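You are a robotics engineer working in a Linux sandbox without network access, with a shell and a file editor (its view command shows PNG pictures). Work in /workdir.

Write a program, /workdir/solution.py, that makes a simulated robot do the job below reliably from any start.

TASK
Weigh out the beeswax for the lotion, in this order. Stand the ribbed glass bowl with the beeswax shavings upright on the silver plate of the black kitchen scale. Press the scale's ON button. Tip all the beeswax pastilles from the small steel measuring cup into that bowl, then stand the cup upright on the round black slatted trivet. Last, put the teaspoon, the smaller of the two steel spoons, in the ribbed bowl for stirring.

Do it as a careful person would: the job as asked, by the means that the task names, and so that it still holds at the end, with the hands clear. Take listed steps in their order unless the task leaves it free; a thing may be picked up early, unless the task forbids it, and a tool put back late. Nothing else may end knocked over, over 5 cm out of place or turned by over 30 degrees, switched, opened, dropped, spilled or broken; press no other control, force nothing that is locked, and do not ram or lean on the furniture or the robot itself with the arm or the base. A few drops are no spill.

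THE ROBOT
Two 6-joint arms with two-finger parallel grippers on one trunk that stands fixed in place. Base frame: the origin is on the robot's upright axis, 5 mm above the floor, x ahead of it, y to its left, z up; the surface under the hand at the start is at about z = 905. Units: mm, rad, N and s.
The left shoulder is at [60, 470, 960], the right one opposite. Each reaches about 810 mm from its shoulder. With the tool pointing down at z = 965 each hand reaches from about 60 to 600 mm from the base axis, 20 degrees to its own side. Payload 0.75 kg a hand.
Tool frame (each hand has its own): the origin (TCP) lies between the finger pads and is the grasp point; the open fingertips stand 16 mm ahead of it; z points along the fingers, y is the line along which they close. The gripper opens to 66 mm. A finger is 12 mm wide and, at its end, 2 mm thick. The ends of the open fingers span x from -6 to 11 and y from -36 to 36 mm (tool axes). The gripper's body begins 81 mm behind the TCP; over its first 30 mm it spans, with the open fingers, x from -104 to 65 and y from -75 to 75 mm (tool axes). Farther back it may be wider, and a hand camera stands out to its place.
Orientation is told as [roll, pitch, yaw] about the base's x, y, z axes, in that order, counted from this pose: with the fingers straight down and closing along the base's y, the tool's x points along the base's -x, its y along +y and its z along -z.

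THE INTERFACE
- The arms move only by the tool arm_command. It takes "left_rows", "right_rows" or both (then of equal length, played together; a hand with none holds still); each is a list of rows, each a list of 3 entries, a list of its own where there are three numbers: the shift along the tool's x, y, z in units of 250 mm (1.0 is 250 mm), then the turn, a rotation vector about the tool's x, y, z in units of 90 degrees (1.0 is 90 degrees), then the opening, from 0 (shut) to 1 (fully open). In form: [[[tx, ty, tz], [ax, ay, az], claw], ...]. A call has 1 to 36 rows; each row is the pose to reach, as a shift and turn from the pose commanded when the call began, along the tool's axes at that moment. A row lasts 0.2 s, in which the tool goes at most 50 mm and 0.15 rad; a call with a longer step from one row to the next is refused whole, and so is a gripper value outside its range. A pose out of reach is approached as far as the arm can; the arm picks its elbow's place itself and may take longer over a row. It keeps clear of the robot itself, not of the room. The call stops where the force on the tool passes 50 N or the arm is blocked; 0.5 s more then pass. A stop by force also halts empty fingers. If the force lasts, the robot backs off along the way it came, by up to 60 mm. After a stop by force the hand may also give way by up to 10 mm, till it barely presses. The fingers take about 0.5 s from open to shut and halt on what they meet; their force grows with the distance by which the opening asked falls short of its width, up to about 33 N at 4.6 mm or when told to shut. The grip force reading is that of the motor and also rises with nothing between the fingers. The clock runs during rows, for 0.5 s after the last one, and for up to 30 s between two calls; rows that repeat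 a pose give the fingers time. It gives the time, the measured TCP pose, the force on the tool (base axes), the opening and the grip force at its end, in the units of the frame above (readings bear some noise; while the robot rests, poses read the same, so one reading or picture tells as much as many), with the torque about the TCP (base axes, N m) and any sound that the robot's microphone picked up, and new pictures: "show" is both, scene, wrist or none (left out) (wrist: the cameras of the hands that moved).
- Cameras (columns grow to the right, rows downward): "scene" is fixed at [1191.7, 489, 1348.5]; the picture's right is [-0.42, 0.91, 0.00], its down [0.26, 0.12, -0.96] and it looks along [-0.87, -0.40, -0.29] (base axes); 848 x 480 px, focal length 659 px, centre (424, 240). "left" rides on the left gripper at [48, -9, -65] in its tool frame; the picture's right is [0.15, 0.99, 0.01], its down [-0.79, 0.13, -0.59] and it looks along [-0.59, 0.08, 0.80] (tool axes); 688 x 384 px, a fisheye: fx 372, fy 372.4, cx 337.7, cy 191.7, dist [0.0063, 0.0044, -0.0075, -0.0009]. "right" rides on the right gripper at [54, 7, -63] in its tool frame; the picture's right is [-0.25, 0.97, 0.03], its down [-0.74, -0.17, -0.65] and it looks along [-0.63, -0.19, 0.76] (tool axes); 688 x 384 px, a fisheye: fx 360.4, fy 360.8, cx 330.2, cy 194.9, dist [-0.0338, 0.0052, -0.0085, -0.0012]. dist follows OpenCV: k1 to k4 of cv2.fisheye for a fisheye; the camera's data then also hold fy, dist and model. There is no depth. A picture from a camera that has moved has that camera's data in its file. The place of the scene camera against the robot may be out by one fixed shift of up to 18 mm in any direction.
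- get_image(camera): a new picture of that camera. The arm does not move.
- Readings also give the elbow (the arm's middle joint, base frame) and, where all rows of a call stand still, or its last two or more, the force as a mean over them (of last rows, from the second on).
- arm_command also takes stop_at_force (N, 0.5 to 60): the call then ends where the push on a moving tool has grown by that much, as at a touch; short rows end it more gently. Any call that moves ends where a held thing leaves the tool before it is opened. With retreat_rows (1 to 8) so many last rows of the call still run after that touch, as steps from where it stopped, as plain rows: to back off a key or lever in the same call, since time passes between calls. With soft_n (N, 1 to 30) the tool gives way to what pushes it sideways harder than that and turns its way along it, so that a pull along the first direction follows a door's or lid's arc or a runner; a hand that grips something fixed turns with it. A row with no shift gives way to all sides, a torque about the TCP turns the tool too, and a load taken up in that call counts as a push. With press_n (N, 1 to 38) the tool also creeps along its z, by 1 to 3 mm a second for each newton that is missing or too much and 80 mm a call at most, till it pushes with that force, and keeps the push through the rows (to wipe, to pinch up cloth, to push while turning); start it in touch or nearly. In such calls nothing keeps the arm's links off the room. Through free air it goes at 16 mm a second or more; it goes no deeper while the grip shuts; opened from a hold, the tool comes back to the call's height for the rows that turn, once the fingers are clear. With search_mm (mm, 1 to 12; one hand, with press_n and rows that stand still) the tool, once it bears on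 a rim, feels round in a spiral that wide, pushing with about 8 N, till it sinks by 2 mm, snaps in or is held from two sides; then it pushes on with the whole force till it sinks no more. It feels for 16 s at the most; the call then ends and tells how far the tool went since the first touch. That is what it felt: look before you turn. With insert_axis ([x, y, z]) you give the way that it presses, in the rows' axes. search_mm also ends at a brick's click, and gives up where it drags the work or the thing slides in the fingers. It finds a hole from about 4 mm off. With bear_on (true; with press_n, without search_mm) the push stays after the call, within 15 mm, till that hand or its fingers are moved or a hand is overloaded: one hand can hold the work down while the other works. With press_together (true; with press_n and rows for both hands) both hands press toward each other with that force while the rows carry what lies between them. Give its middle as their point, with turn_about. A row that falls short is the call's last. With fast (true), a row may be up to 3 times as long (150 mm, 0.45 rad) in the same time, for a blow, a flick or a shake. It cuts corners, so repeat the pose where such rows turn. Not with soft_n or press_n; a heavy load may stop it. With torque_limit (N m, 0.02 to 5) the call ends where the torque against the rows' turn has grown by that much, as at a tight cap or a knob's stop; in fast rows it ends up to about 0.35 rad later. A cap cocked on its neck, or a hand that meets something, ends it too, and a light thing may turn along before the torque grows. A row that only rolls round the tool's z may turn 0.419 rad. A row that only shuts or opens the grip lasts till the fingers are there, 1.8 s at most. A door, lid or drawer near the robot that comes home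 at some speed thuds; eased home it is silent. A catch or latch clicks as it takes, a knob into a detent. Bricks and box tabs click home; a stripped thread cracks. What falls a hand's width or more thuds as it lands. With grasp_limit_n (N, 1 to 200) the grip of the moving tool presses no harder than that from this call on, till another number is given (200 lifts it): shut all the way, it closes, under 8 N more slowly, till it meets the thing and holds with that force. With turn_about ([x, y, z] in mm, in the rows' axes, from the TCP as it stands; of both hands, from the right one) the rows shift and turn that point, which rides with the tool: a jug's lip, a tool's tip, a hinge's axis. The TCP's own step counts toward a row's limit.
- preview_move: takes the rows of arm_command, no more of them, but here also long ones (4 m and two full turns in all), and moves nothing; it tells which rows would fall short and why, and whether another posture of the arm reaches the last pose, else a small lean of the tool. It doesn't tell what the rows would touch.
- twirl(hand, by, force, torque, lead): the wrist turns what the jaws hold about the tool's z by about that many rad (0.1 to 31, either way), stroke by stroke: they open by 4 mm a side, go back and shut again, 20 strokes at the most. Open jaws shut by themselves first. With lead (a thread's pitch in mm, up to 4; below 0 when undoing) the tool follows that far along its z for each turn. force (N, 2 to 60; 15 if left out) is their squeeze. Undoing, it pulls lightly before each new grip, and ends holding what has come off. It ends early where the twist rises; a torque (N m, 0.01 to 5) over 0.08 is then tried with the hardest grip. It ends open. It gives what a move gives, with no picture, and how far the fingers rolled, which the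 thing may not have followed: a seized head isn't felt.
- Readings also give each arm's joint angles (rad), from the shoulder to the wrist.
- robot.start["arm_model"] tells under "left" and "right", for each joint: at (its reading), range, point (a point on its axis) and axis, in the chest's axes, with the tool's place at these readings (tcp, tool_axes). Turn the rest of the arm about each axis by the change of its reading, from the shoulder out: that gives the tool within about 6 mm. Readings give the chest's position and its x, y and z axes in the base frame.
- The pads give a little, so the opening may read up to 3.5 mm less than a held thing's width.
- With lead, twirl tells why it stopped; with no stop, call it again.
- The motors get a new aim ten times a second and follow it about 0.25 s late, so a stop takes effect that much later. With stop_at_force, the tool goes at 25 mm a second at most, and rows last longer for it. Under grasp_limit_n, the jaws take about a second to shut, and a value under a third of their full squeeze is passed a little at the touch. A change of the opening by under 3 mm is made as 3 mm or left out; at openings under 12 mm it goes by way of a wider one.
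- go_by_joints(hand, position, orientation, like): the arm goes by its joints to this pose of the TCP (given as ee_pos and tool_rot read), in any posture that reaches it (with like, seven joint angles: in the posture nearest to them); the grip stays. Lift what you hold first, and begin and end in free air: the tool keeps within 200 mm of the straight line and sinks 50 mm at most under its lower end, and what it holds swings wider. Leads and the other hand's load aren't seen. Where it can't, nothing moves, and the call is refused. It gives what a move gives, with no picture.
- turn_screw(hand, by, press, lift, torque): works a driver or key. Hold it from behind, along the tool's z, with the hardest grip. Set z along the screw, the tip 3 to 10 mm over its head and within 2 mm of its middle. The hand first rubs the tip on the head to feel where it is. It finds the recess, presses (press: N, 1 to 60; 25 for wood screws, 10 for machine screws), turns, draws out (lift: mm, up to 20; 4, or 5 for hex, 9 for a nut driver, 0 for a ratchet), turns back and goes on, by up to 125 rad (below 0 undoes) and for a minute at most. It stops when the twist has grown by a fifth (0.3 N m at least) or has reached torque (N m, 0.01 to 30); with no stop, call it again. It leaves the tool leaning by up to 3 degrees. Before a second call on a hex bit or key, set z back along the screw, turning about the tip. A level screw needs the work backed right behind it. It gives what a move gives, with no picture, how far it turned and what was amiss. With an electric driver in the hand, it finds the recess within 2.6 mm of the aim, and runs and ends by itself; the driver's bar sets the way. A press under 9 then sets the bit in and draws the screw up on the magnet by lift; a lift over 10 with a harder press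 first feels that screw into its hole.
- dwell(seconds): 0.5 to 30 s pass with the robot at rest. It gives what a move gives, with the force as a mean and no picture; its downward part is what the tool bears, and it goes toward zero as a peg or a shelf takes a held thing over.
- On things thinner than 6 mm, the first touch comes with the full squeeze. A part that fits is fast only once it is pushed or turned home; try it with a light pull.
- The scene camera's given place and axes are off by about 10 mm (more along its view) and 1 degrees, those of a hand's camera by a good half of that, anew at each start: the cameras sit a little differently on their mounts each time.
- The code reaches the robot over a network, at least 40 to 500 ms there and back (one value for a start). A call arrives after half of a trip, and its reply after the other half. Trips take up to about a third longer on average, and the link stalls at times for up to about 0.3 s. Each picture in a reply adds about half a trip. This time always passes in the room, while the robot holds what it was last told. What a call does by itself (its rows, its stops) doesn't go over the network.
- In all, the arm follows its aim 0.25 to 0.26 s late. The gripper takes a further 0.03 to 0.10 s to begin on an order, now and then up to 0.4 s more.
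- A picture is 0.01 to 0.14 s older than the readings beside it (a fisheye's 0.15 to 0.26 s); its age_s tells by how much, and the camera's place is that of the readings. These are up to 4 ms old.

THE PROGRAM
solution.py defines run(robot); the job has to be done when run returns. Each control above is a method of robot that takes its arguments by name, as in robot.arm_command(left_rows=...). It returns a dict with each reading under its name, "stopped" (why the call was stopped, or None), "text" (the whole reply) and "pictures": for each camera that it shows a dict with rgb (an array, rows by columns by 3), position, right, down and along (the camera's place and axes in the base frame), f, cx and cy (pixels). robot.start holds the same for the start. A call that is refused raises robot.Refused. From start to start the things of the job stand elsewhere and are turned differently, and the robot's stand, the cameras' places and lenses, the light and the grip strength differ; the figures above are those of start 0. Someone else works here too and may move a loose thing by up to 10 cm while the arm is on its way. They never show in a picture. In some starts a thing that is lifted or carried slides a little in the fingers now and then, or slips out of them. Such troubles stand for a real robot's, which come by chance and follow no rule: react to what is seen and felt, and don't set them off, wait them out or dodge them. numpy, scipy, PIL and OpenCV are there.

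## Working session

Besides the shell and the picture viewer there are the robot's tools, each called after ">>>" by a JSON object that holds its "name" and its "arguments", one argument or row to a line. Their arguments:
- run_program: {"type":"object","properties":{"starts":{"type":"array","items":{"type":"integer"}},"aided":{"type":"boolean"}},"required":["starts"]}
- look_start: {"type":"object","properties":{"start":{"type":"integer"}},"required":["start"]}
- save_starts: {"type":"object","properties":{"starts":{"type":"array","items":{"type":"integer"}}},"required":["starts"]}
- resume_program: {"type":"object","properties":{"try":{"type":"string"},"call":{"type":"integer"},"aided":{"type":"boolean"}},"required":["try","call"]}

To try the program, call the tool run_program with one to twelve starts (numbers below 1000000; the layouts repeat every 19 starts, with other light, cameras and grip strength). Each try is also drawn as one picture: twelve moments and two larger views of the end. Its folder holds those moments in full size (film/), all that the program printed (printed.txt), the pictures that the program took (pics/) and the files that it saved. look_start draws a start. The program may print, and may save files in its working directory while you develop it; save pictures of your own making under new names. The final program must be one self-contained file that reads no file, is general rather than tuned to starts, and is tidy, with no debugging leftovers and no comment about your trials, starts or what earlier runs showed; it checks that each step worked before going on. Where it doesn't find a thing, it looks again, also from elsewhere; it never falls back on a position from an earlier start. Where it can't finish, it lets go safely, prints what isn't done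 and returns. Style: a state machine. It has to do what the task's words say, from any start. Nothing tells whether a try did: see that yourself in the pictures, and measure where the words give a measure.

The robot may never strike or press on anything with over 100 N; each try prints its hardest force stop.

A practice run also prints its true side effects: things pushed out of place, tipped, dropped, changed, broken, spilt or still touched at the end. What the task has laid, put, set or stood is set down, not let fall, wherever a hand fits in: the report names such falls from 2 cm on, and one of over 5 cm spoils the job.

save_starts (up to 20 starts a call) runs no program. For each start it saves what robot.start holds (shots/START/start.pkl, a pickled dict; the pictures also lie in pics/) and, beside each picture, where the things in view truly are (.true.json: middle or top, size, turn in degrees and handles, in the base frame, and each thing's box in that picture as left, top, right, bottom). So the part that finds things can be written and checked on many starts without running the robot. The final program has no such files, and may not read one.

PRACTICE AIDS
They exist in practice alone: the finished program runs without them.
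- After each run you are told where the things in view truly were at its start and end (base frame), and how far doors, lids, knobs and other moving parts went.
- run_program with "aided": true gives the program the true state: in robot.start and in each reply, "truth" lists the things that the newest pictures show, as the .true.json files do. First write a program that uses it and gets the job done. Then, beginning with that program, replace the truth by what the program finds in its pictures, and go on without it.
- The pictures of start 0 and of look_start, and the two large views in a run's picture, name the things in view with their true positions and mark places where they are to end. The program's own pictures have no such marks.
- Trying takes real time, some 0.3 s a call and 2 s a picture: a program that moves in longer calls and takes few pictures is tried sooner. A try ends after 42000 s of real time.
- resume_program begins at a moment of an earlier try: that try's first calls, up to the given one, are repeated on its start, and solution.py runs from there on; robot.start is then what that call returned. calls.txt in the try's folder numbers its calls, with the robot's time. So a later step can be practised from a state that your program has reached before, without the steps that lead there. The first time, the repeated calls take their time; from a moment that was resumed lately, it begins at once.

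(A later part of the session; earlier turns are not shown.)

```bash
cd /workdir/dev && ls -la . src && wc -l src/* && cat src/a_base.py src/b_arm.py
```

```text
.:
total 244
drwxr-xr-x 4 agent agent 4096 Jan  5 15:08 .
drwxr-xr-x 8 agent agent 4096 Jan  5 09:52 ..
-rw-r--r-- 1 agent agent  780 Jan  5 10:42 aid.py
-rw-r--r-- 1 agent agent 4163 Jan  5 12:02 aid_eyes.py
-rw-r--r-- 1 agent agent  118 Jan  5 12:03 build_aided.sh
-rw-r--r-- 1 agent agent  858 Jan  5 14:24 ca.py
drwxr-xr-x 2 agent agent 4096 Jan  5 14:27 cache
-rw-r--r-- 1 agent agent 1926 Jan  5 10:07 cam0.py
-rw-r--r-- 1 agent agent 2706 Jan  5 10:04 core0.py
-rw-r--r-- 1 agent agent 1050 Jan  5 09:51 e1.py
-rw-r--r-- 1 agent agent 2192 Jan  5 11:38 e10.py
-rw-r--r-- 1 agent agent 1326 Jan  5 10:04 e2.py
-rw-r--r-- 1 agent agent 1235 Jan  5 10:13 e3.py
-rw-r--r-- 1 agent agent 1284 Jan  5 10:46 e4.py
-rw-r--r-- 1 agent agent 1353 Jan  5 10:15 e5.py
-rw-r--r-- 1 agent agent 3235 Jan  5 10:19 e6.py
-rw-r--r-- 1 agent agent 1293 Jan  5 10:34 e7.py
-rw-r--r-- 1 agent agent 5052 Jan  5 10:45 e8.py
-rw-r--r-- 1 agent agent 2703 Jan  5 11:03 e9.py
-rw-r--r-- 1 agent agent  314 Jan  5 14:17 ed.py
-rw-r--r-- 1 agent agent 1622 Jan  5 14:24 mkcache.py
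-rw-r--r-- 1 agent agent  849 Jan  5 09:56 mont.py
-rw-r--r-- 1 agent agent  967 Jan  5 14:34 p1.py
-rw-r--r-- 1 agent agent 1943 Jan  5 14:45 p2.py
-rw-r--r-- 1 agent agent  470 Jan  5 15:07 p3.py
-rw-r--r-- 1 agent agent  979 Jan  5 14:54 p4.py
-rw-r--r-- 1 agent agent  499 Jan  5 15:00 p5.py
-rw-r--r-- 1 agent agent  645 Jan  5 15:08 p6.py
-rw-r--r-- 1 agent agent  272 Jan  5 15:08 p6s.py
-rw-r--r-- 1 agent agent  120 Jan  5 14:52 par.sh
-rw-r--r-- 1 agent agent  963 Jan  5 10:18 rp.py
-rw-r--r-- 1 agent agent  356 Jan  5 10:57 show.py
-rw-r--r-- 1 agent agent  416 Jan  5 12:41 show2.py
drwxr-xr-x 2 agent agent 4096 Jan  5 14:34 src
-rw-r--r-- 1 agent agent  779 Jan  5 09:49 t1.py
-rw-r--r-- 1 agent agent  660 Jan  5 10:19 t10.py
-rw-r--r-- 1 agent agent  792 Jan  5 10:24 t11.py
-rw-r--r-- 1 agent agent 1113 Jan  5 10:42 t12.py
-rw-r--r-- 1 agent agent  705 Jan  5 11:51 t13.py
-rw-r--r-- 1 agent agent  772 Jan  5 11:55 t14.py
-rw-r--r-- 1 agent agent 1282 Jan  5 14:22 t15.py
-rw-r--r-- 1 agent agent 1021 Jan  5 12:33 t16.py
-rw-r--r-- 1 agent agent  995 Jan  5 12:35 t17.py
-rw-r--r-- 1 agent agent  757 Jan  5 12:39 t18.py
-rw-r--r-- 1 agent agent  638 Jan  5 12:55 t19.py
-rw-r--r-- 1 agent agent  473 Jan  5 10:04 t2.py
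-rw-r--r-- 1 agent agent 1477 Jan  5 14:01 t20.py
-rw-r--r-- 1 agent agent  802 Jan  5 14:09 t21.py
-rw-r--r-- 1 agent agent  609 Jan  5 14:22 t22.py
-rw-r--r-- 1 agent agent  425 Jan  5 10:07 t3.py
-rw-r--r-- 1 agent agent 3626 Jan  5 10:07 t4.py
-rw-r--r-- 1 agent agent 1672 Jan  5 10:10 t5.py
-rw-r--r-- 1 agent agent  989 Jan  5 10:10 t6.py
-rw-r--r-- 1 agent agent 2688 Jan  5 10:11 t7.py
-rw-r--r-- 1 agent agent 1279 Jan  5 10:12 t8.py
-rw-r--r-- 1 agent agent 1254 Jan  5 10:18 t9.py
-rw-r--r-- 1 agent agent  399 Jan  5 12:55 tc.py
-rw-r--r-- 1 agent agent  589 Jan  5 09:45 tr.py
-rw-r--r-- 1 agent agent 1895 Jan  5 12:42 wrap.py

src:
total 76
drwxr-xr-x 2 agent agent  4096 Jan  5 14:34 .
drwxr-xr-x 4 agent agent  4096 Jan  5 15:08 ..
-rw-r--r-- 1 agent agent  3632 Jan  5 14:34 a_base.py
-rw-r--r-- 1 agent agent 11953 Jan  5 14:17 b_arm.py
-rw-r--r-- 1 agent agent  5831 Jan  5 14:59 c_view.py
-rw-r--r-- 1 agent agent  6556 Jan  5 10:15 d_calib.py
-rw-r--r-- 1 agent agent  3218 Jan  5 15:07 e_room.py
-rw-r--r-- 1 agent agent  7882 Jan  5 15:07 f_find.py
-rw-r--r-- 1 agent agent 12046 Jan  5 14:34 g_plan.py
-rw-r--r-- 1 agent agent 10333 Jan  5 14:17 i_job.py
  128 src/a_base.py
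  250 src/b_arm.py
  138 src/c_view.py
  121 src/d_calib.py
   73 src/e_room.py
  161 src/f_find.py
  229 src/g_plan.py
  274 src/i_job.py
 1374 total
"""Weigh out beeswax with a two-armed robot.

The ribbed bowl goes on the scale, the scale is switched on, the pastilles are
tipped from the cup into the bowl, the cup goes on the trivet and the teaspoon
into the bowl. Lengths are in mm, angles in rad, poses are 4x4 matrices in the
base frame. The state machine is the class Job at the end of this file.
"""
from collections import Counter
from contextlib import suppress
from dataclasses import dataclass, field, replace
from enum import Enum, auto
from functools import cached_property

import cv2
import numpy as np
from scipy.ndimage import gaussian_filter1d, map_coordinates
from scipy.optimize import least_squares
from scipy.spatial import ConvexHull
from scipy.spatial.transform import Rotation

X, Y, Z = np.eye(3)
LEVEL = X + Y  # a factor that drops the height
DEG = np.pi / 180
SIDES = ("left", "right")


class Retry(Exception):
    """A step did not work; the state machine looks again and repeats it."""


# ------------------------------------------------------------------ geometry

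def unit(v):
    return v / (np.linalg.norm(v, axis=-1, keepdims=True) + 1e-12)


def norm(v):
    return np.linalg.norm(v, axis=-1)


def wrap(angle):
    return (angle + np.pi) % (2 * np.pi) - np.pi


def bearing(v):
    return np.arctan2(v[..., 1], v[..., 0])


def heading(angle):
    """Level unit vectors at the given bearings."""
    return np.stack([np.cos(angle), np.sin(angle), np.zeros_like(angle)], -1)


def around(count):
    return np.arange(count) * 2 * np.pi / count


def shift(v):
    """Translations; like turn, it takes arrays of values as well."""
    v = np.asarray(v, float)
    pose = np.zeros(v.shape[:-1] + (4, 4)) + np.eye(4)
    pose[..., :3, 3] = v
    return pose


def turn(axis, angle):
    """Rotations about the axis "x", "y" or "z"."""
    i, j = {"x": (1, 2), "y": (2, 0), "z": (0, 1)}[axis]
    pose = np.zeros(np.shape(angle) + (4, 4)) + np.eye(4)
    pose[..., i, i] = pose[..., j, j] = np.cos(angle)
    pose[..., j, i] = np.sin(angle)
    pose[..., i, j] = -pose[..., j, i]
    return pose


def twist(move, rotvec):
    pose = shift(move)
    pose[..., :3, :3] = Rotation.from_rotvec(rotvec).as_matrix()
    return pose


def inverse(pose):
    return np.linalg.inv(pose)


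def place_of(pose):
    return pose[..., :3, 3]


def carry(pose, points):
    """Points (n, 3) given in the axes of a pose, in the outer frame."""
    return points @ np.swapaxes(pose[..., :3, :3], -1, -2) + pose[..., None, :3, 3]


def rotvec_between(a, b):
    return Rotation.from_matrix(a[:3, :3].T @ b[:3, :3]).as_rotvec()


def between(a, b, fractions):
    """Poses on the straight way from a to b."""
    t = np.asarray(fractions)[:, None]
    return a @ twist(t * place_of(inverse(a) @ b), t * rotvec_between(a, b))


def eased(steps):
    """Fractions up to 1 that start and end slowly, no step over 1/steps."""
    count = int(np.ceil(steps)) + 2
    speed = np.minimum(np.minimum(np.arange(count), np.arange(count)[::-1]) + 1, 3)
    return np.cumsum(speed) / speed.sum()


def tool_pose(point, azimuth, tilt, roll=0.0):
    """Fingers down, tilted forward along the azimuth, then rolled."""
    return shift(point) @ turn("z", azimuth) @ turn("y", np.pi - tilt) @ turn("z", roll)


def camera_pose(picture):
    u, _, vt = np.linalg.svd(np.transpose([picture[axis] for axis in ("right", "down", "along")]))
    pose = shift(picture["position"])
    pose[:3, :3] = u @ vt
    return pose


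def grid(*axes):
    """All combinations of the given values, as one flat array per axis."""
    return [a.ravel() for a in np.meshgrid(*axes, indexing="ij")]


# ---------------------------------------------------------------------- arms

MAX_GAP = 66.0
TIP = np.array([3.3, 0.0, 16.0])  # middle of the fingertips, in tool axes
# Corners of one finger in tool axes, y counted from its tip's inner face.
FINGER = np.array([[8.2, 0, 16], [8.2, 2, 16], [-1.6, 0, 16], [-1.6, 2, 16],
                   [20.6, 5.9, -45], [20.6, 28.1, -45], [-23.2, 5.9, -45], [-23.2, 28.1, -45]])
# Points round the gripper's rail, its two cameras and the wrist.
GRIPPER = np.hstack([grid([-30, 30], [-75, -40, 0, 40, 75], [-81, -111]),
                     grid([-104, -65], [-30, 30], [-81, -130]),
                     grid([45, 68], [-20, 20], [-60, -105]),
                     grid([-35, 35], [-35, 35], [-160, -220])]).T


def finger_corners(gap, sign):
    return (FINGER + gap / 2 * Y) * [1, sign, 1]


def hand_points(gap):
    """Points on the outside of the hand, in tool axes."""
    fingers = [finger_corners(gap, sign) for sign in (-1, 1)]
    return np.vstack([*fingers, *[(corners[:4] + corners[4:]) / 2 for corners in fingers], GRIPPER])


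class Arm:
    """Kinematics and motion of one arm.

    The motors' readings are off by a joint error that Calibration finds.
    "Motor" angles are as read; all other angles and poses are true ones.
    """

    SAG = np.array([0, 3.4, 0, 30, 10, 0]) * 1e-3  # rad per N m
    DRAG = np.array([1.5, 10, 7, 2, 3, 2]) * 1e-3  # rad lost to friction
    DRAG_BY_LOAD = np.array([0, 1.0, 0, 0, 0, 0]) * 1e-3

    def __init__(self, robot, side):
        self.robot, self.side = robot, side
        model = robot.start["arm_model"][side]
        points, axes, at, limits = (np.delete(model[key], 2, 0)
                                    for key in ("point", "axis", "at", "range"))
        upper, fore = points[2] - points[1], points[4] - points[2]
        hand = np.array(model["tcp"]) - points[4]
        self.shoulder = points[1] + robot.start["chest position"]
        self.upper, self.fore, self.hand = norm(upper), norm(fore), norm(hand)
        self.crank = np.arctan2(upper @ np.cross(axes[1], Z), upper[2]) - at[1]
        self.signs = np.sign([axes[0] @ Z, 1, 1, axes[3] @ fore, 1, axes[5] @ hand])
        self.low, self.high = np.sort(limits * self.signs[:, None]).T
        self.low[2] = self.crank + 0.3  # the elbow stays bent
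        self.low[4] = 0.15  # and so does the wrist
        self.offset, self.flex = np.zeros(6), np.zeros(6)
        self.mount = np.eye(4)  # correction of the camera's place on the hand
        self.load = 0.0  # kg
        self.opening = MAX_GAP
        self.read(robot.start)
        self.bracket = inverse(self.reading) @ camera_pose(robot.start["pictures"][side])
        self.start_afresh()

    def start_afresh(self):
        """Take the pose as read for the commanded one."""
        self.lean, self.trim = np.zeros(6), np.zeros(6)
        self.goal, self.commanded = self.motors, self.reading
        self.anchored = False  # whether the commanded pose is known exactly

    def frames(self, q):
        """Frames after each joint; the last one is the tool's pose."""
        waist = shift(self.shoulder) @ turn("z", q[..., 0])
        upper = waist @ turn("y", q[..., 1] + self.crank)
        fore = upper @ shift(self.upper * Z) @ turn("y", q[..., 2] - self.crank)
        rolled = fore @ shift(self.fore * Z) @ turn("z", q[..., 3])
        wrist = rolled @ turn("y", q[..., 4])
        tool = wrist @ shift(self.hand * Z) @ turn("z", q[..., 5])
        return waist, upper, fore, rolled, wrist, tool

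    def forward(self, q):
        return self.frames(q)[-1]

    def solve(self, poses):
        """Joint angles, elbow up; out of reach, the elbow comes out straight."""
        wrist = place_of(poses) - poses[..., :3, 2] * self.hand - self.shoulder
        cosine = (norm(wrist) ** 2 - self.upper ** 2 - self.fore ** 2) / (2 * self.upper * self.fore)
        bend = np.arccos(np.clip(cosine, -1, 1))
        rise = (np.arctan2(norm(wrist[..., :2]), wrist[..., 2])
                - np.arctan2(self.fore * np.sin(bend), self.upper + self.fore * np.cos(bend)))
        rest = turn("y", -rise - bend) @ turn("z", -bearing(wrist)) @ poses
        return np.stack([bearing(wrist), rise - self.crank, bend + self.crank,
                         np.arctan2(rest[..., 1, 2], rest[..., 0, 2]),
                         np.arccos(np.clip(rest[..., 2, 2], -1, 1)),
                         np.arctan2(rest[..., 2, 1], -rest[..., 2, 0])], -1)

    def slack(self, poses):
        """How far the nearest joint is from its limit; below 0: out of reach."""
        q = self.solve(poses)
        return np.minimum(q - self.low, self.high - q).min(-1)

    def weight_torques(self, q):
        frames = self.frames(q)
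        _, shoulder, elbow, wrist, _, tcp = map(place_of, frames)
        masses = ((1, (shoulder + elbow) / 2, 0.8), (2, (elbow + wrist) / 2, 0.75),
                  (5, 0.6 * wrist + 0.4 * tcp, 0.7), (5, tcp, self.load))
        torques = []
        for joint, (frame, column) in enumerate(zip(frames, (2, 1, 1, 2, 1, 2))):
            lever = sum((at - place_of(frame)) * kg for link, at, kg in masses if link >= joint)
            axis = frame[..., :3, column]
            torques.append(9.8e-3 * (lever[..., 0] * axis[..., 1] - lever[..., 1] * axis[..., 0]))
        return np.stack(torques, -1)

    def joint_error(self, torques):
        return self.offset + self.flex * torques

    def read(self, reply):
        def get(name):
            return np.array(reply[f"{self.side}_{name}"], float)

        roll, pitch, yaw = get("tool_rot")
        self.reading = (shift(get("ee_pos")) @ turn("z", yaw) @ turn("y", pitch)
                        @ turn("x", roll) @ turn("y", np.pi))
        self.motors = np.delete(get("joint angles"), 2) * self.signs
        self.gap = float(get("finger_gap"))
        self.heard = str(reply.get("heard", ""))

    @property
    def joints(self):
        return self.motors + self.joint_error(self.weight_torques(self.motors))

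    @property
    def pose(self):
        """Where the tool is."""
        return self.forward(self.joints)

    @property
    def target(self):
        """Where the tool was last sent."""
        return self.forward(self.goal + self.joint_error(self.weight_torques(self.goal)))

    @property
    def lag(self):
        """How far the tool has stayed above its target, as when it bears on something."""
        return (self.pose - self.target)[2, 3]

    def aim_for(self, motors):
        """The command that brings the soft, dragging joints to these angles."""
        torques = self.weight_torques(motors)
        drag = self.DRAG + self.DRAG_BY_LOAD * np.abs(torques)
        return self.forward(motors + self.lean * drag - self.SAG * torques + self.trim)

    def anchor(self):
        """If the commanded pose is in doubt, rise a little by an absolute command."""
        if self.anchored:
            return
        q = self.solve(shift(5 * Z) @ self.target)
        motors = q - self.joint_error(self.weight_torques(q))
        self.lean, self.trim = np.sign(motors - self.motors), np.zeros(6)
        aim = self.aim_for(motors)
        angles = Rotation.from_matrix((aim @ turn("y", np.pi))[:3, :3]).as_euler("xyz")
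        reply = self.robot.go_by_joints(hand=self.side, position=place_of(aim).tolist(),
                                        orientation=angles.tolist(),
                                        like=np.insert(motors * self.signs, 2, 0).tolist())
        self.goal, self.commanded, self.anchored = motors, aim, True
        self.take(reply)

    def take(self, reply):
        self.read(reply)
        self.anchored &= "out of reach" not in reply["text"]
        if reply["stopped"]:
            self.start_afresh()
            raise Retry(f"the {self.side} arm was stopped: {reply['stopped']}")

    def play(self, path, opening=None, hold=0):
        """Run through joint angles, one row each, and rest for hold rows."""
        if opening is not None:
            self.opening = opening
        aims = [self.commanded]
        for q in path:
            motors = q - self.joint_error(self.weight_torques(q))
            step = motors - self.goal
            lean = np.clip(self.lean + np.where(np.abs(step) > 1e-4, step, 0) / 5e-4, -1, 1)
            self.trim *= (1 - np.abs(lean - self.lean) / 2) * np.exp(-np.abs(step).max())
            self.lean, self.goal = lean, motors
            aim = self.aim_for(motors)
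            count = 1 + int(max(norm(place_of(aim - aims[-1])) / 48,
                                norm(rotvec_between(aims[-1], aim)) / 0.145))
            aims += list(between(aims[-1], aim, np.arange(1, count + 1) / count))
        aims = aims[1:] + aims[-1:] * hold
        for first in range(0, len(aims), 36):
            part, base = aims[first:first + 36], self.commanded
            rows = [[(place_of(inverse(base) @ aim) / 250).tolist(),
                     (rotvec_between(base, aim) / (np.pi / 2)).tolist(),
                     self.opening / MAX_GAP] for aim in part]
            reply = self.robot.arm_command(**{f"{self.side}_rows": rows})
            self.commanded = part[-1]
            self.take(reply)

    def follow(self, poses, **options):
        """Run through tool poses, one row each."""
        path = self.solve(poses)
        jumps = np.abs(np.diff(np.vstack([self.goal, path]), axis=0))
        if self.slack(poses).min() < -0.03 or jumps.max() > 1.0:
            raise Retry(f"the way is out of the {self.side} arm's reach")
        self.play(path, **options)

    def line(self, pose, step=20.0, grip=np.eye(4), **options):
        """Bring the tool, or a thing that it has in this grip, straight to a pose."""
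        start = self.target @ inverse(grip)
        steps = max(norm(place_of(pose - start)), 250 * norm(rotvec_between(start, pose))) / step
        self.follow(between(start, pose, eased(steps)) @ grip, **options)

    def raised(self, q, floor):
        """Joint angles with the shoulder turned back until the hand is above a height."""
        q = q.copy()
        for _ in range(100):
            low = carry(self.forward(q), hand_points(MAX_GAP))[..., 2].min(-1) < floor
            q[..., 1] -= 0.01 * low
        return q

    def travel(self, pose, floor):
        """Go to a pose by even turns of the joints, crossing above a height."""
        def way(start, end):
            steps = np.abs((end - start) / [0.07, 0.06, 0.1, 0.12, 0.12, 0.13]).max()
            return start + eased(steps)[:, None] * (end - start) if steps > 0 else np.empty((0, 6))

        start, end = self.solve(self.target), self.solve(pose)
        first, last = self.raised(start, floor), self.raised(end, floor)
        if not self.anchored:
            self.play(way(start, first))
            self.anchor()
            start = first
        self.play(np.vstack([way(start, first), self.raised(way(first, last), floor), way(last, end)]))

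    def settle(self, tolerance=1.5, rounds=4):
        """Take up what the joints still lack of the last target."""
        for _ in range(rounds):
            if norm(place_of(self.pose - self.target)) < tolerance:
                return
            lack = self.goal - self.motors
            back = (lack * self.lean <= 0) & (np.abs(lack) > tolerance / 750)
            self.trim = np.where(back, 0, np.clip(self.trim + lack, -0.03, 0.03))
            self.lean = np.where(back, np.sign(lack), self.lean)
            self.play([self.solve(self.target)])

    def come_to_rest(self):
        """Settle in free air, and make sure that the tool has arrived."""
        self.settle(3)
        if norm(place_of(self.pose - self.target)) > 7 or norm(rotvec_between(self.pose, self.target)) > 0.06:
            self.goal, self.anchored = self.motors, False
            raise Retry(f"the {self.side} hand has not arrived where it was sent")

    def set_opening(self, opening):
        self.play([], opening=opening, hold=3)
```

```bash
cd /workdir/dev && cat src/c_view.py src/d_calib.py src/e_room.py
```

```text
# ------------------------------------------------------------------ pictures

SOFT = 0.02


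def blur(image, sigma):
    return cv2.GaussianBlur(image, (0, 0), sigma)


def sample(image, pixels, outside="nearest"):
    return map_coordinates(image, [pixels[..., 1], pixels[..., 0]], order=1, mode=outside)


def edge_field(gray):
    """Edges as complex numbers: twice their direction, of a length that levels off at 1."""
    along = (cv2.Sobel(gray, -1, 0, 1) - 1j * cv2.Sobel(gray, -1, 1, 0)) / 8
    field = along ** 2 / (np.abs(along) ** 2 + SOFT ** 2)
    return np.dstack([field.real, field.imag])


class View:
    """A picture with its camera's geometry; arm is None for the scene camera."""

    def __init__(self, picture, arm=None):
        self.arm = arm
        self.rgb = np.asarray(picture["rgb"], np.float32)
        self.gray = np.log(blur(self.rgb.mean(2), 0.7) + 10)
        self.focal = np.array([picture["f"], picture.get("fy", picture["f"])])
        self.middle = np.array([picture["cx"], picture["cy"]])
        self.dist = picture["dist"] if picture.get("model") == "fisheye" else None
        self.pose = camera_pose(picture)
        self.clear = np.ones(self.gray.shape, np.float32)  # 0 where nothing can be seen
        self.blurred = {}
        if arm:
            self.motors, self.gap = arm.motors, arm.gap
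            self.torques = arm.weight_torques(arm.motors)
            self.rounding = inverse(arm.forward(arm.motors)) @ arm.reading
            self.bracket = inverse(arm.reading) @ self.pose
            self.locate()
            self.mask_fingers()

    def locate(self):
        """Set the tool's and the camera's pose from the arm's calibration."""
        arm = self.arm
        self.tool = arm.forward(self.motors + arm.joint_error(self.torques)) @ self.rounding
        self.pose = self.tool @ self.bracket @ arm.mount

    def mask_fingers(self):
        rows, columns = self.gray.shape
        rays = self.local_rays(np.dstack(np.meshgrid(np.arange(columns), np.arange(rows))))
        hidden = rays[..., 2] < np.cos(58 * DEG)
        camera = inverse(self.pose) @ self.tool
        for sign in (-1, 1):
            corners = carry(camera, finger_corners(self.gap, sign))
            faces = ConvexHull(np.vstack([corners, np.zeros(3)])).equations
            hidden |= (rays @ faces[np.abs(faces[:, 3]) < 1e-6, :3].T < 0.008).all(-1)
        self.clear = (~hidden).astype(np.float32)

    @property
    def eye(self):
        return place_of(self.pose)

    @cached_property
    def tones(self):
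        """How dark, yellow, plain and busy each pixel is, from 0 to 1, against the light counter."""
        log, clear = np.log(blur(self.rgb, 1.2) + 10), self.clear > 0
        low, high = np.percentile(self.gray[clear], [45, 80])
        log -= np.median(log[clear & (self.gray >= low) & (self.gray <= high)], 0)
        dark = np.clip(-log.mean(2) / 0.6 - 0.3, 0, 1)
        yellow = np.clip((log[..., :2].min(2) - log[..., 2]) / 0.3 - 0.3, 0, 1)
        rough = blur((self.gray - blur(self.gray, 2)) ** 2, 1.2)
        plain = (1 - dark) * (1 - yellow) / (1 + rough / 0.035 ** 2)
        return np.dstack([dark, yellow, plain ** 2, (1 - plain) ** 2])

    def cues(self, sigma):
        """Edges, tones and clearness as one blurred image."""
        if sigma not in self.blurred:
            layers = np.dstack([edge_field(self.gray), self.tones, self.clear])
            self.blurred[sigma] = blur(layers * self.clear[..., None], sigma)
        return self.blurred[sigma]

    def spread(self, angle):
        return np.polyval([*self.dist[::-1], 1], np.minimum(angle, 1.25) ** 2)

    def local_pixels(self, points):
        """Pixels of points given in the camera's axes."""
        if self.dist is None:
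            scale = 1 / np.maximum(points[..., 2], 1e-3)
        else:
            radius = np.hypot(points[..., 0], points[..., 1]) + 1e-9
            angle = np.arctan2(radius, points[..., 2])
            scale = angle * self.spread(angle) / radius
        return points[..., :2] * scale[..., None] * self.focal + self.middle

    def local_rays(self, pixels):
        """Unit rays of pixels, in the camera's axes."""
        flat = (pixels - self.middle) / self.focal
        radius = norm(flat)[..., None]
        angle = np.arctan(radius)
        if self.dist is not None:
            for _ in range(6):
                angle = radius / self.spread(angle)
        return np.concatenate([unit(flat) * np.sin(angle), np.cos(angle)], -1)

    def pixels(self, points):
        return self.local_pixels((points - self.eye) @ self.pose[:3, :3])

    def sees(self, points):
        return sample(self.clear, self.pixels(points), "constant") > 0.99


class Plan:
    """A view redrawn as seen from straight above, true at the middle's height.

    Columns run along the base's x, rows along its y.
    """

    def __init__(self, view, middle, reach, cell):
        self.cell = cell
        counts = (np.ones(2) * reach / cell).astype(int)
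        self.corner = middle - np.r_[counts * cell, 0]
        self.points = self.point(np.dstack(np.meshgrid(*map(np.arange, 2 * counts + 1))))
        self.pixels = pixels = view.pixels(self.points).astype(np.float32)
        shrink = cell * view.focal[0] / norm(middle - view.eye)
        self.rgb = cv2.remap(blur(view.rgb, max(0.35 * shrink, 0.3)), pixels, None,
                             cv2.INTER_LINEAR, borderMode=cv2.BORDER_REPLICATE)
        self.clear = cv2.remap(view.clear, pixels, None, cv2.INTER_LINEAR) > 0.99
        self.log = np.log(self.rgb + 10)
        self.gray = np.log(self.rgb.mean(2) + 10)

    def point(self, cells):
        return self.corner + np.asarray(cells) @ np.eye(2, 3) * self.cell


def erode(mask, size):
    return cv2.erode(mask.astype(np.uint8), np.ones((size, size), np.uint8)) > 0


# --------------------------------------------------------------- calibration

class Calibration:
    """Finds the joint errors, the hand cameras' mounts and the counter's height.

    The outline of the fingers ties each camera to its hand; the pattern of the
    flat counter, matched between pictures, ties the hands to the counter.
    """

    # Expected sizes, per arm: joint offsets, joint flex, mount shift, mount turn.
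    SPREAD = np.r_[0.02, 0.012, 0.02, 0.05, 0.04, 0.04, 1e-6, 0.001, 0.002, 0.01, 0.01, 1e-6,
                   4, 4, 7, [0.006] * 3]

    def __init__(self, arms, counter=905.0):
        self.arms, self.nominal, self.counter = arms, counter, counter
        self.values = np.zeros(2 * len(self.SPREAD) + 1)
        self.outlines, self.views, self.features, self.matches = {}, [], [], []
        self.sift = cv2.SIFT_create(1500, contrastThreshold=0.02)

    def find_fingers(self, views):
        """Fit the outline of the open fingers in the mean of one hand's views."""
        view = views[0]
        gray = np.mean([np.minimum(v.gray, np.median(v.gray[:120])) for v in views], 0)
        points, ahead = [], []
        for sign in (-1, 1):
            corners = finger_corners(view.gap, sign)
            for a, b, span in ((5, 1, (0.45, 0.95, 16)), (0, 2, (0.2, 0.85, 8)), (2, 6, (0.07, 0.75, 18))):
                edge = corners[b] - corners[a]
                points.append(corners[a] + np.linspace(*span)[:, None] * edge)
                ahead.append(points[-1] + sign * 0.1 * unit(edge))
        points, ahead = (carry(inverse(view.bracket), np.vstack(p)) for p in (points, ahead))
        along = unit(view.local_pixels(ahead) - view.local_pixels(points))
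        outward = np.stack([-along[:, 1], along[:, 0]], -1)
        moves = np.transpose(grid(*[np.arange(-r, r + 1, 1.5) for r in (13.5, 13.5, 24)]))
        pixels, soft = view.local_pixels(points - moves[:, None]), blur(gray, 2)
        contrast = sample(soft, pixels + 5 * outward) - sample(soft, pixels - 5 * outward)
        mount = np.r_[moves[contrast.sum(1).argmax()], 0, 0, 0]
        for reach in (9, 4):
            pixels = view.local_pixels(carry(inverse(twist(mount[:3], mount[3:])), points))
            steps = np.arange(-reach, reach + 0.1, 0.25)
            profiles = np.exp(sample(gray, pixels[:, None] + outward[:, None] * steps[:, None]))
            rise = gaussian_filter1d(profiles, 2, axis=1, order=1)
            found = pixels + outward * steps[rise.argmax(1), None]
            self.outlines[view.arm] = (view, points, outward, found)
            mount = least_squares(
                lambda m: np.r_[self.outline_misfit(view.arm, twist(m[:3], m[3:])), m / self.SPREAD[12:]],
                mount, x_scale=self.SPREAD[12:], loss="soft_l1").x
        first = self.arms.index(view.arm) * len(self.SPREAD)
        self.values[first + 12:first + 18] = mount / self.SPREAD[12:]
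        self.apply(self.values)
        for other in views:
            other.locate()
            other.mask_fingers()

    def outline_misfit(self, arm, mount):
        view, points, outward, found = self.outlines[arm]
        return 2 * ((view.local_pixels(carry(inverse(mount), points)) - found) * outward).sum(1)

    def add(self, view):
        """Match the counter's pattern in a hand's view with the earlier views."""
        height = view.eye[2] - self.counter
        middle = view.eye - height * Z + 0.8 * height * view.pose[:3, 2] * [1, 1, 0]
        plan = Plan(view, middle, min(1.5 * height, 450), 1.2)
        tint = 1.5 * plan.log[..., 2] - 0.5 * plan.log[..., 0]
        detail = blur(tint, 1) - blur(tint, 8)
        usable = plan.clear & (norm(plan.points - view.eye) < 2.2 * height)
        if usable.sum() < 2000:
            return
        usable &= (np.abs(detail) < 0.2) & (plan.gray > np.percentile(plan.gray[usable], 70) - 0.6)
        spots, codes = self.sift.detectAndCompute(np.clip(128 + 800 * detail, 0, 255).astype(np.uint8),
                                                  erode(usable, 13).astype(np.uint8))
        if len(spots) < 12:
            return
        points = plan.point([spot.pt for spot in spots])
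        rays = unit((points - view.eye) @ view.pose[:3, :3])
        pairs = []
        for index, (old_points, old_codes, old_rays) in enumerate(self.features):
            near = (norm(points[:, None] - old_points) < 90).astype(np.uint8)
            best = [m for m in cv2.BFMatcher().knnMatch(codes, old_codes, 2, near) if len(m) == 2]
            good = [(a.queryIdx, a.trainIdx) for a, b in best if a.distance < 0.72 * b.distance]
            if len(good) < 12:
                continue
            new, old = np.transpose(good)
            flat = cv2.findHomography(points[new, :2], old_points[old, :2], cv2.RANSAC, 2.0)[1]
            kept = np.flatnonzero(flat)
            if len(kept) >= 12:
                some = kept[::1 + len(kept) // 50]
                pairs.append((len(kept), len(self.views), index, rays[new[some]], old_rays[old[some]]))
        self.matches += [pair[1:] for pair in sorted(pairs, key=lambda p: -p[0])[:4]]
        self.views.append(view)
        self.features.append((points, codes, rays))

    def apply(self, values):
        for arm, part in zip(self.arms, values[:-1].reshape(2, -1) * self.SPREAD):
            arm.offset, arm.flex, arm.mount = part[:6], part[6:12], twist(part[12:15], part[15:])
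        self.counter = self.nominal + 12 * values[-1]
        for view in self.views:
            view.locate()

    def misfit(self, values):
        self.apply(values)
        parts = [self.outline_misfit(arm, arm.mount) for arm in self.outlines]
        for first, second, *rays in self.matches:
            spots, ranges = [], 0
            for view, local in zip((self.views[first], self.views[second]), rays):
                ray = local @ view.pose[:3, :3].T
                length = (self.counter - view.eye[2]) / ray[:, 2:]
                spots.append(view.eye[:2] + ray[:, :2] * length)
                ranges = ranges + length
            parts.append(((spots[0] - spots[1]) * 700 / ranges).ravel())
        return np.concatenate(parts)

    def solve(self, widths=(1.0,)):
        """Fit all values; each width is a round that distrusts larger misfits."""
        for width in widths:
            trust = 1 / np.sqrt(1 + (self.misfit(self.values) / width) ** 2)
            self.values = least_squares(lambda v: np.r_[self.misfit(v) * trust, 1.5 * v],
                                        self.values, max_nfev=4).x
        self.apply(self.values)


# -------------------------------------------------------------------- things

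@dataclass(frozen=True)
class Vessel:
    """Measures of a round vessel; its frame lies in the middle of its foot."""

    rim: float  # radius
    height: float
    foot: float  # radius
    wall: float  # radius of the wall where it meets the rim
    lean: float  # of the wall
    depth: float  # how far the fingertips may go below the rim
    chord: float  # how much of the rim a slanting finger may span


BOWL = Vessel(rim=70.5, height=89, foot=36, wall=67, lean=14 * DEG, depth=28, chord=42)
CUP = Vessel(rim=38.3, height=51.5, foot=35, wall=37.2, lean=3 * DEG, depth=22, chord=32)
VESSELS = {"bowl": BOWL, "cup": CUP}
PLAIN_BOWL_RIM, PLAIN_BOWL_HEIGHT = 62.0, 68.0
# The scale's frame lies on its plate, with x pointing away from the display.
PLATE_RADIUS, PLATE_HEIGHT = 51.2, 19.4
SCALE_RADIUS, SCALE_MIDDLE = 90.0, -22.0
ON_BUTTON, DISPLAY = np.array([-73.5, 47, 1.7]), np.array([-78.0, 0, 0])
TRIVET_RADIUS, TRIVET_HEIGHT = 90.0, 18.0
# The cup's x points along its handle, the teaspoon's toward its bowl.
SPOON_DISH = np.array([48.0, 0, 7])
BIG_SPOON = 1.35  # the other spoon's size against the teaspoon's
MASS = {"bowl": 0.35, "cup": 0.1, "teaspoon": 0.02}  # kg
JAW = {"bowl": 36.0, "cup": 30.0, "teaspoon": 28.0}  # opening to take it or let it go
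# Each thing as upright cones: place along its x, top, radius there, flare.
CONES = {"bowl": [(0, 90, 72, 0.3)],
         "cup": [(0, 52, 39, 0)] + [(x, 53, 12, 1) for x in (50, 72, 94, 116)],
         "scale": [(SCALE_MIDDLE, 2, SCALE_RADIUS, 0)],
         "trivet": [(0, 0, TRIVET_RADIUS, 0)],
         "teaspoon": [(x, 14, 15, 0) for x in (-55, -20, 20, 55)]}


def ring(radius, height, count):
    return radius * heading(around(count)) + height * Z


SHAPES = {"bowl": np.vstack([ring(72, 90, 16), ring(57, 45, 12), ring(BOWL.foot, 0, 8)]),
          "cup": np.vstack([ring(39, 52, 12), ring(CUP.foot, 0, 8),
                            np.transpose(grid([65, 95, 126], [-10, 10], [52]))]),
          "teaspoon": np.transpose(grid([-70, -35, 0, 35, 70], [0], [5]))}


@dataclass
class Room:
    """What is known of the counter and the things on it."""

    counter: float = 905.0  # its height
    poses: dict = field(default_factory=dict)  # of the things of the job
    others: list = field(default_factory=list)  # cones of other things: x, y, top, radius, flare

    def is_bare(self, poses, name):
        return np.ones(len(poses), bool)

    def clearance(self, points, without=()):
        """Least distance from each set of points to the things."""
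        cones = list(self.others)
        for name, pose in self.poses.items():
            if name not in without:
                cones += [(*place_of(pose @ shift([x, 0, top])), radius, flare)
                          for x, top, radius, flare in CONES[name]]
        least = np.full(points.shape[:-2], np.inf)
        for x, y, top, radius, flare in cones:
            above = points[..., 2] - top
            beside = np.hypot(points[..., 0] - x, points[..., 1] - y) - radius - flare * np.minimum(above, 0)
            least = np.minimum(least, np.maximum(above, beside).min(-1))
        return least
```

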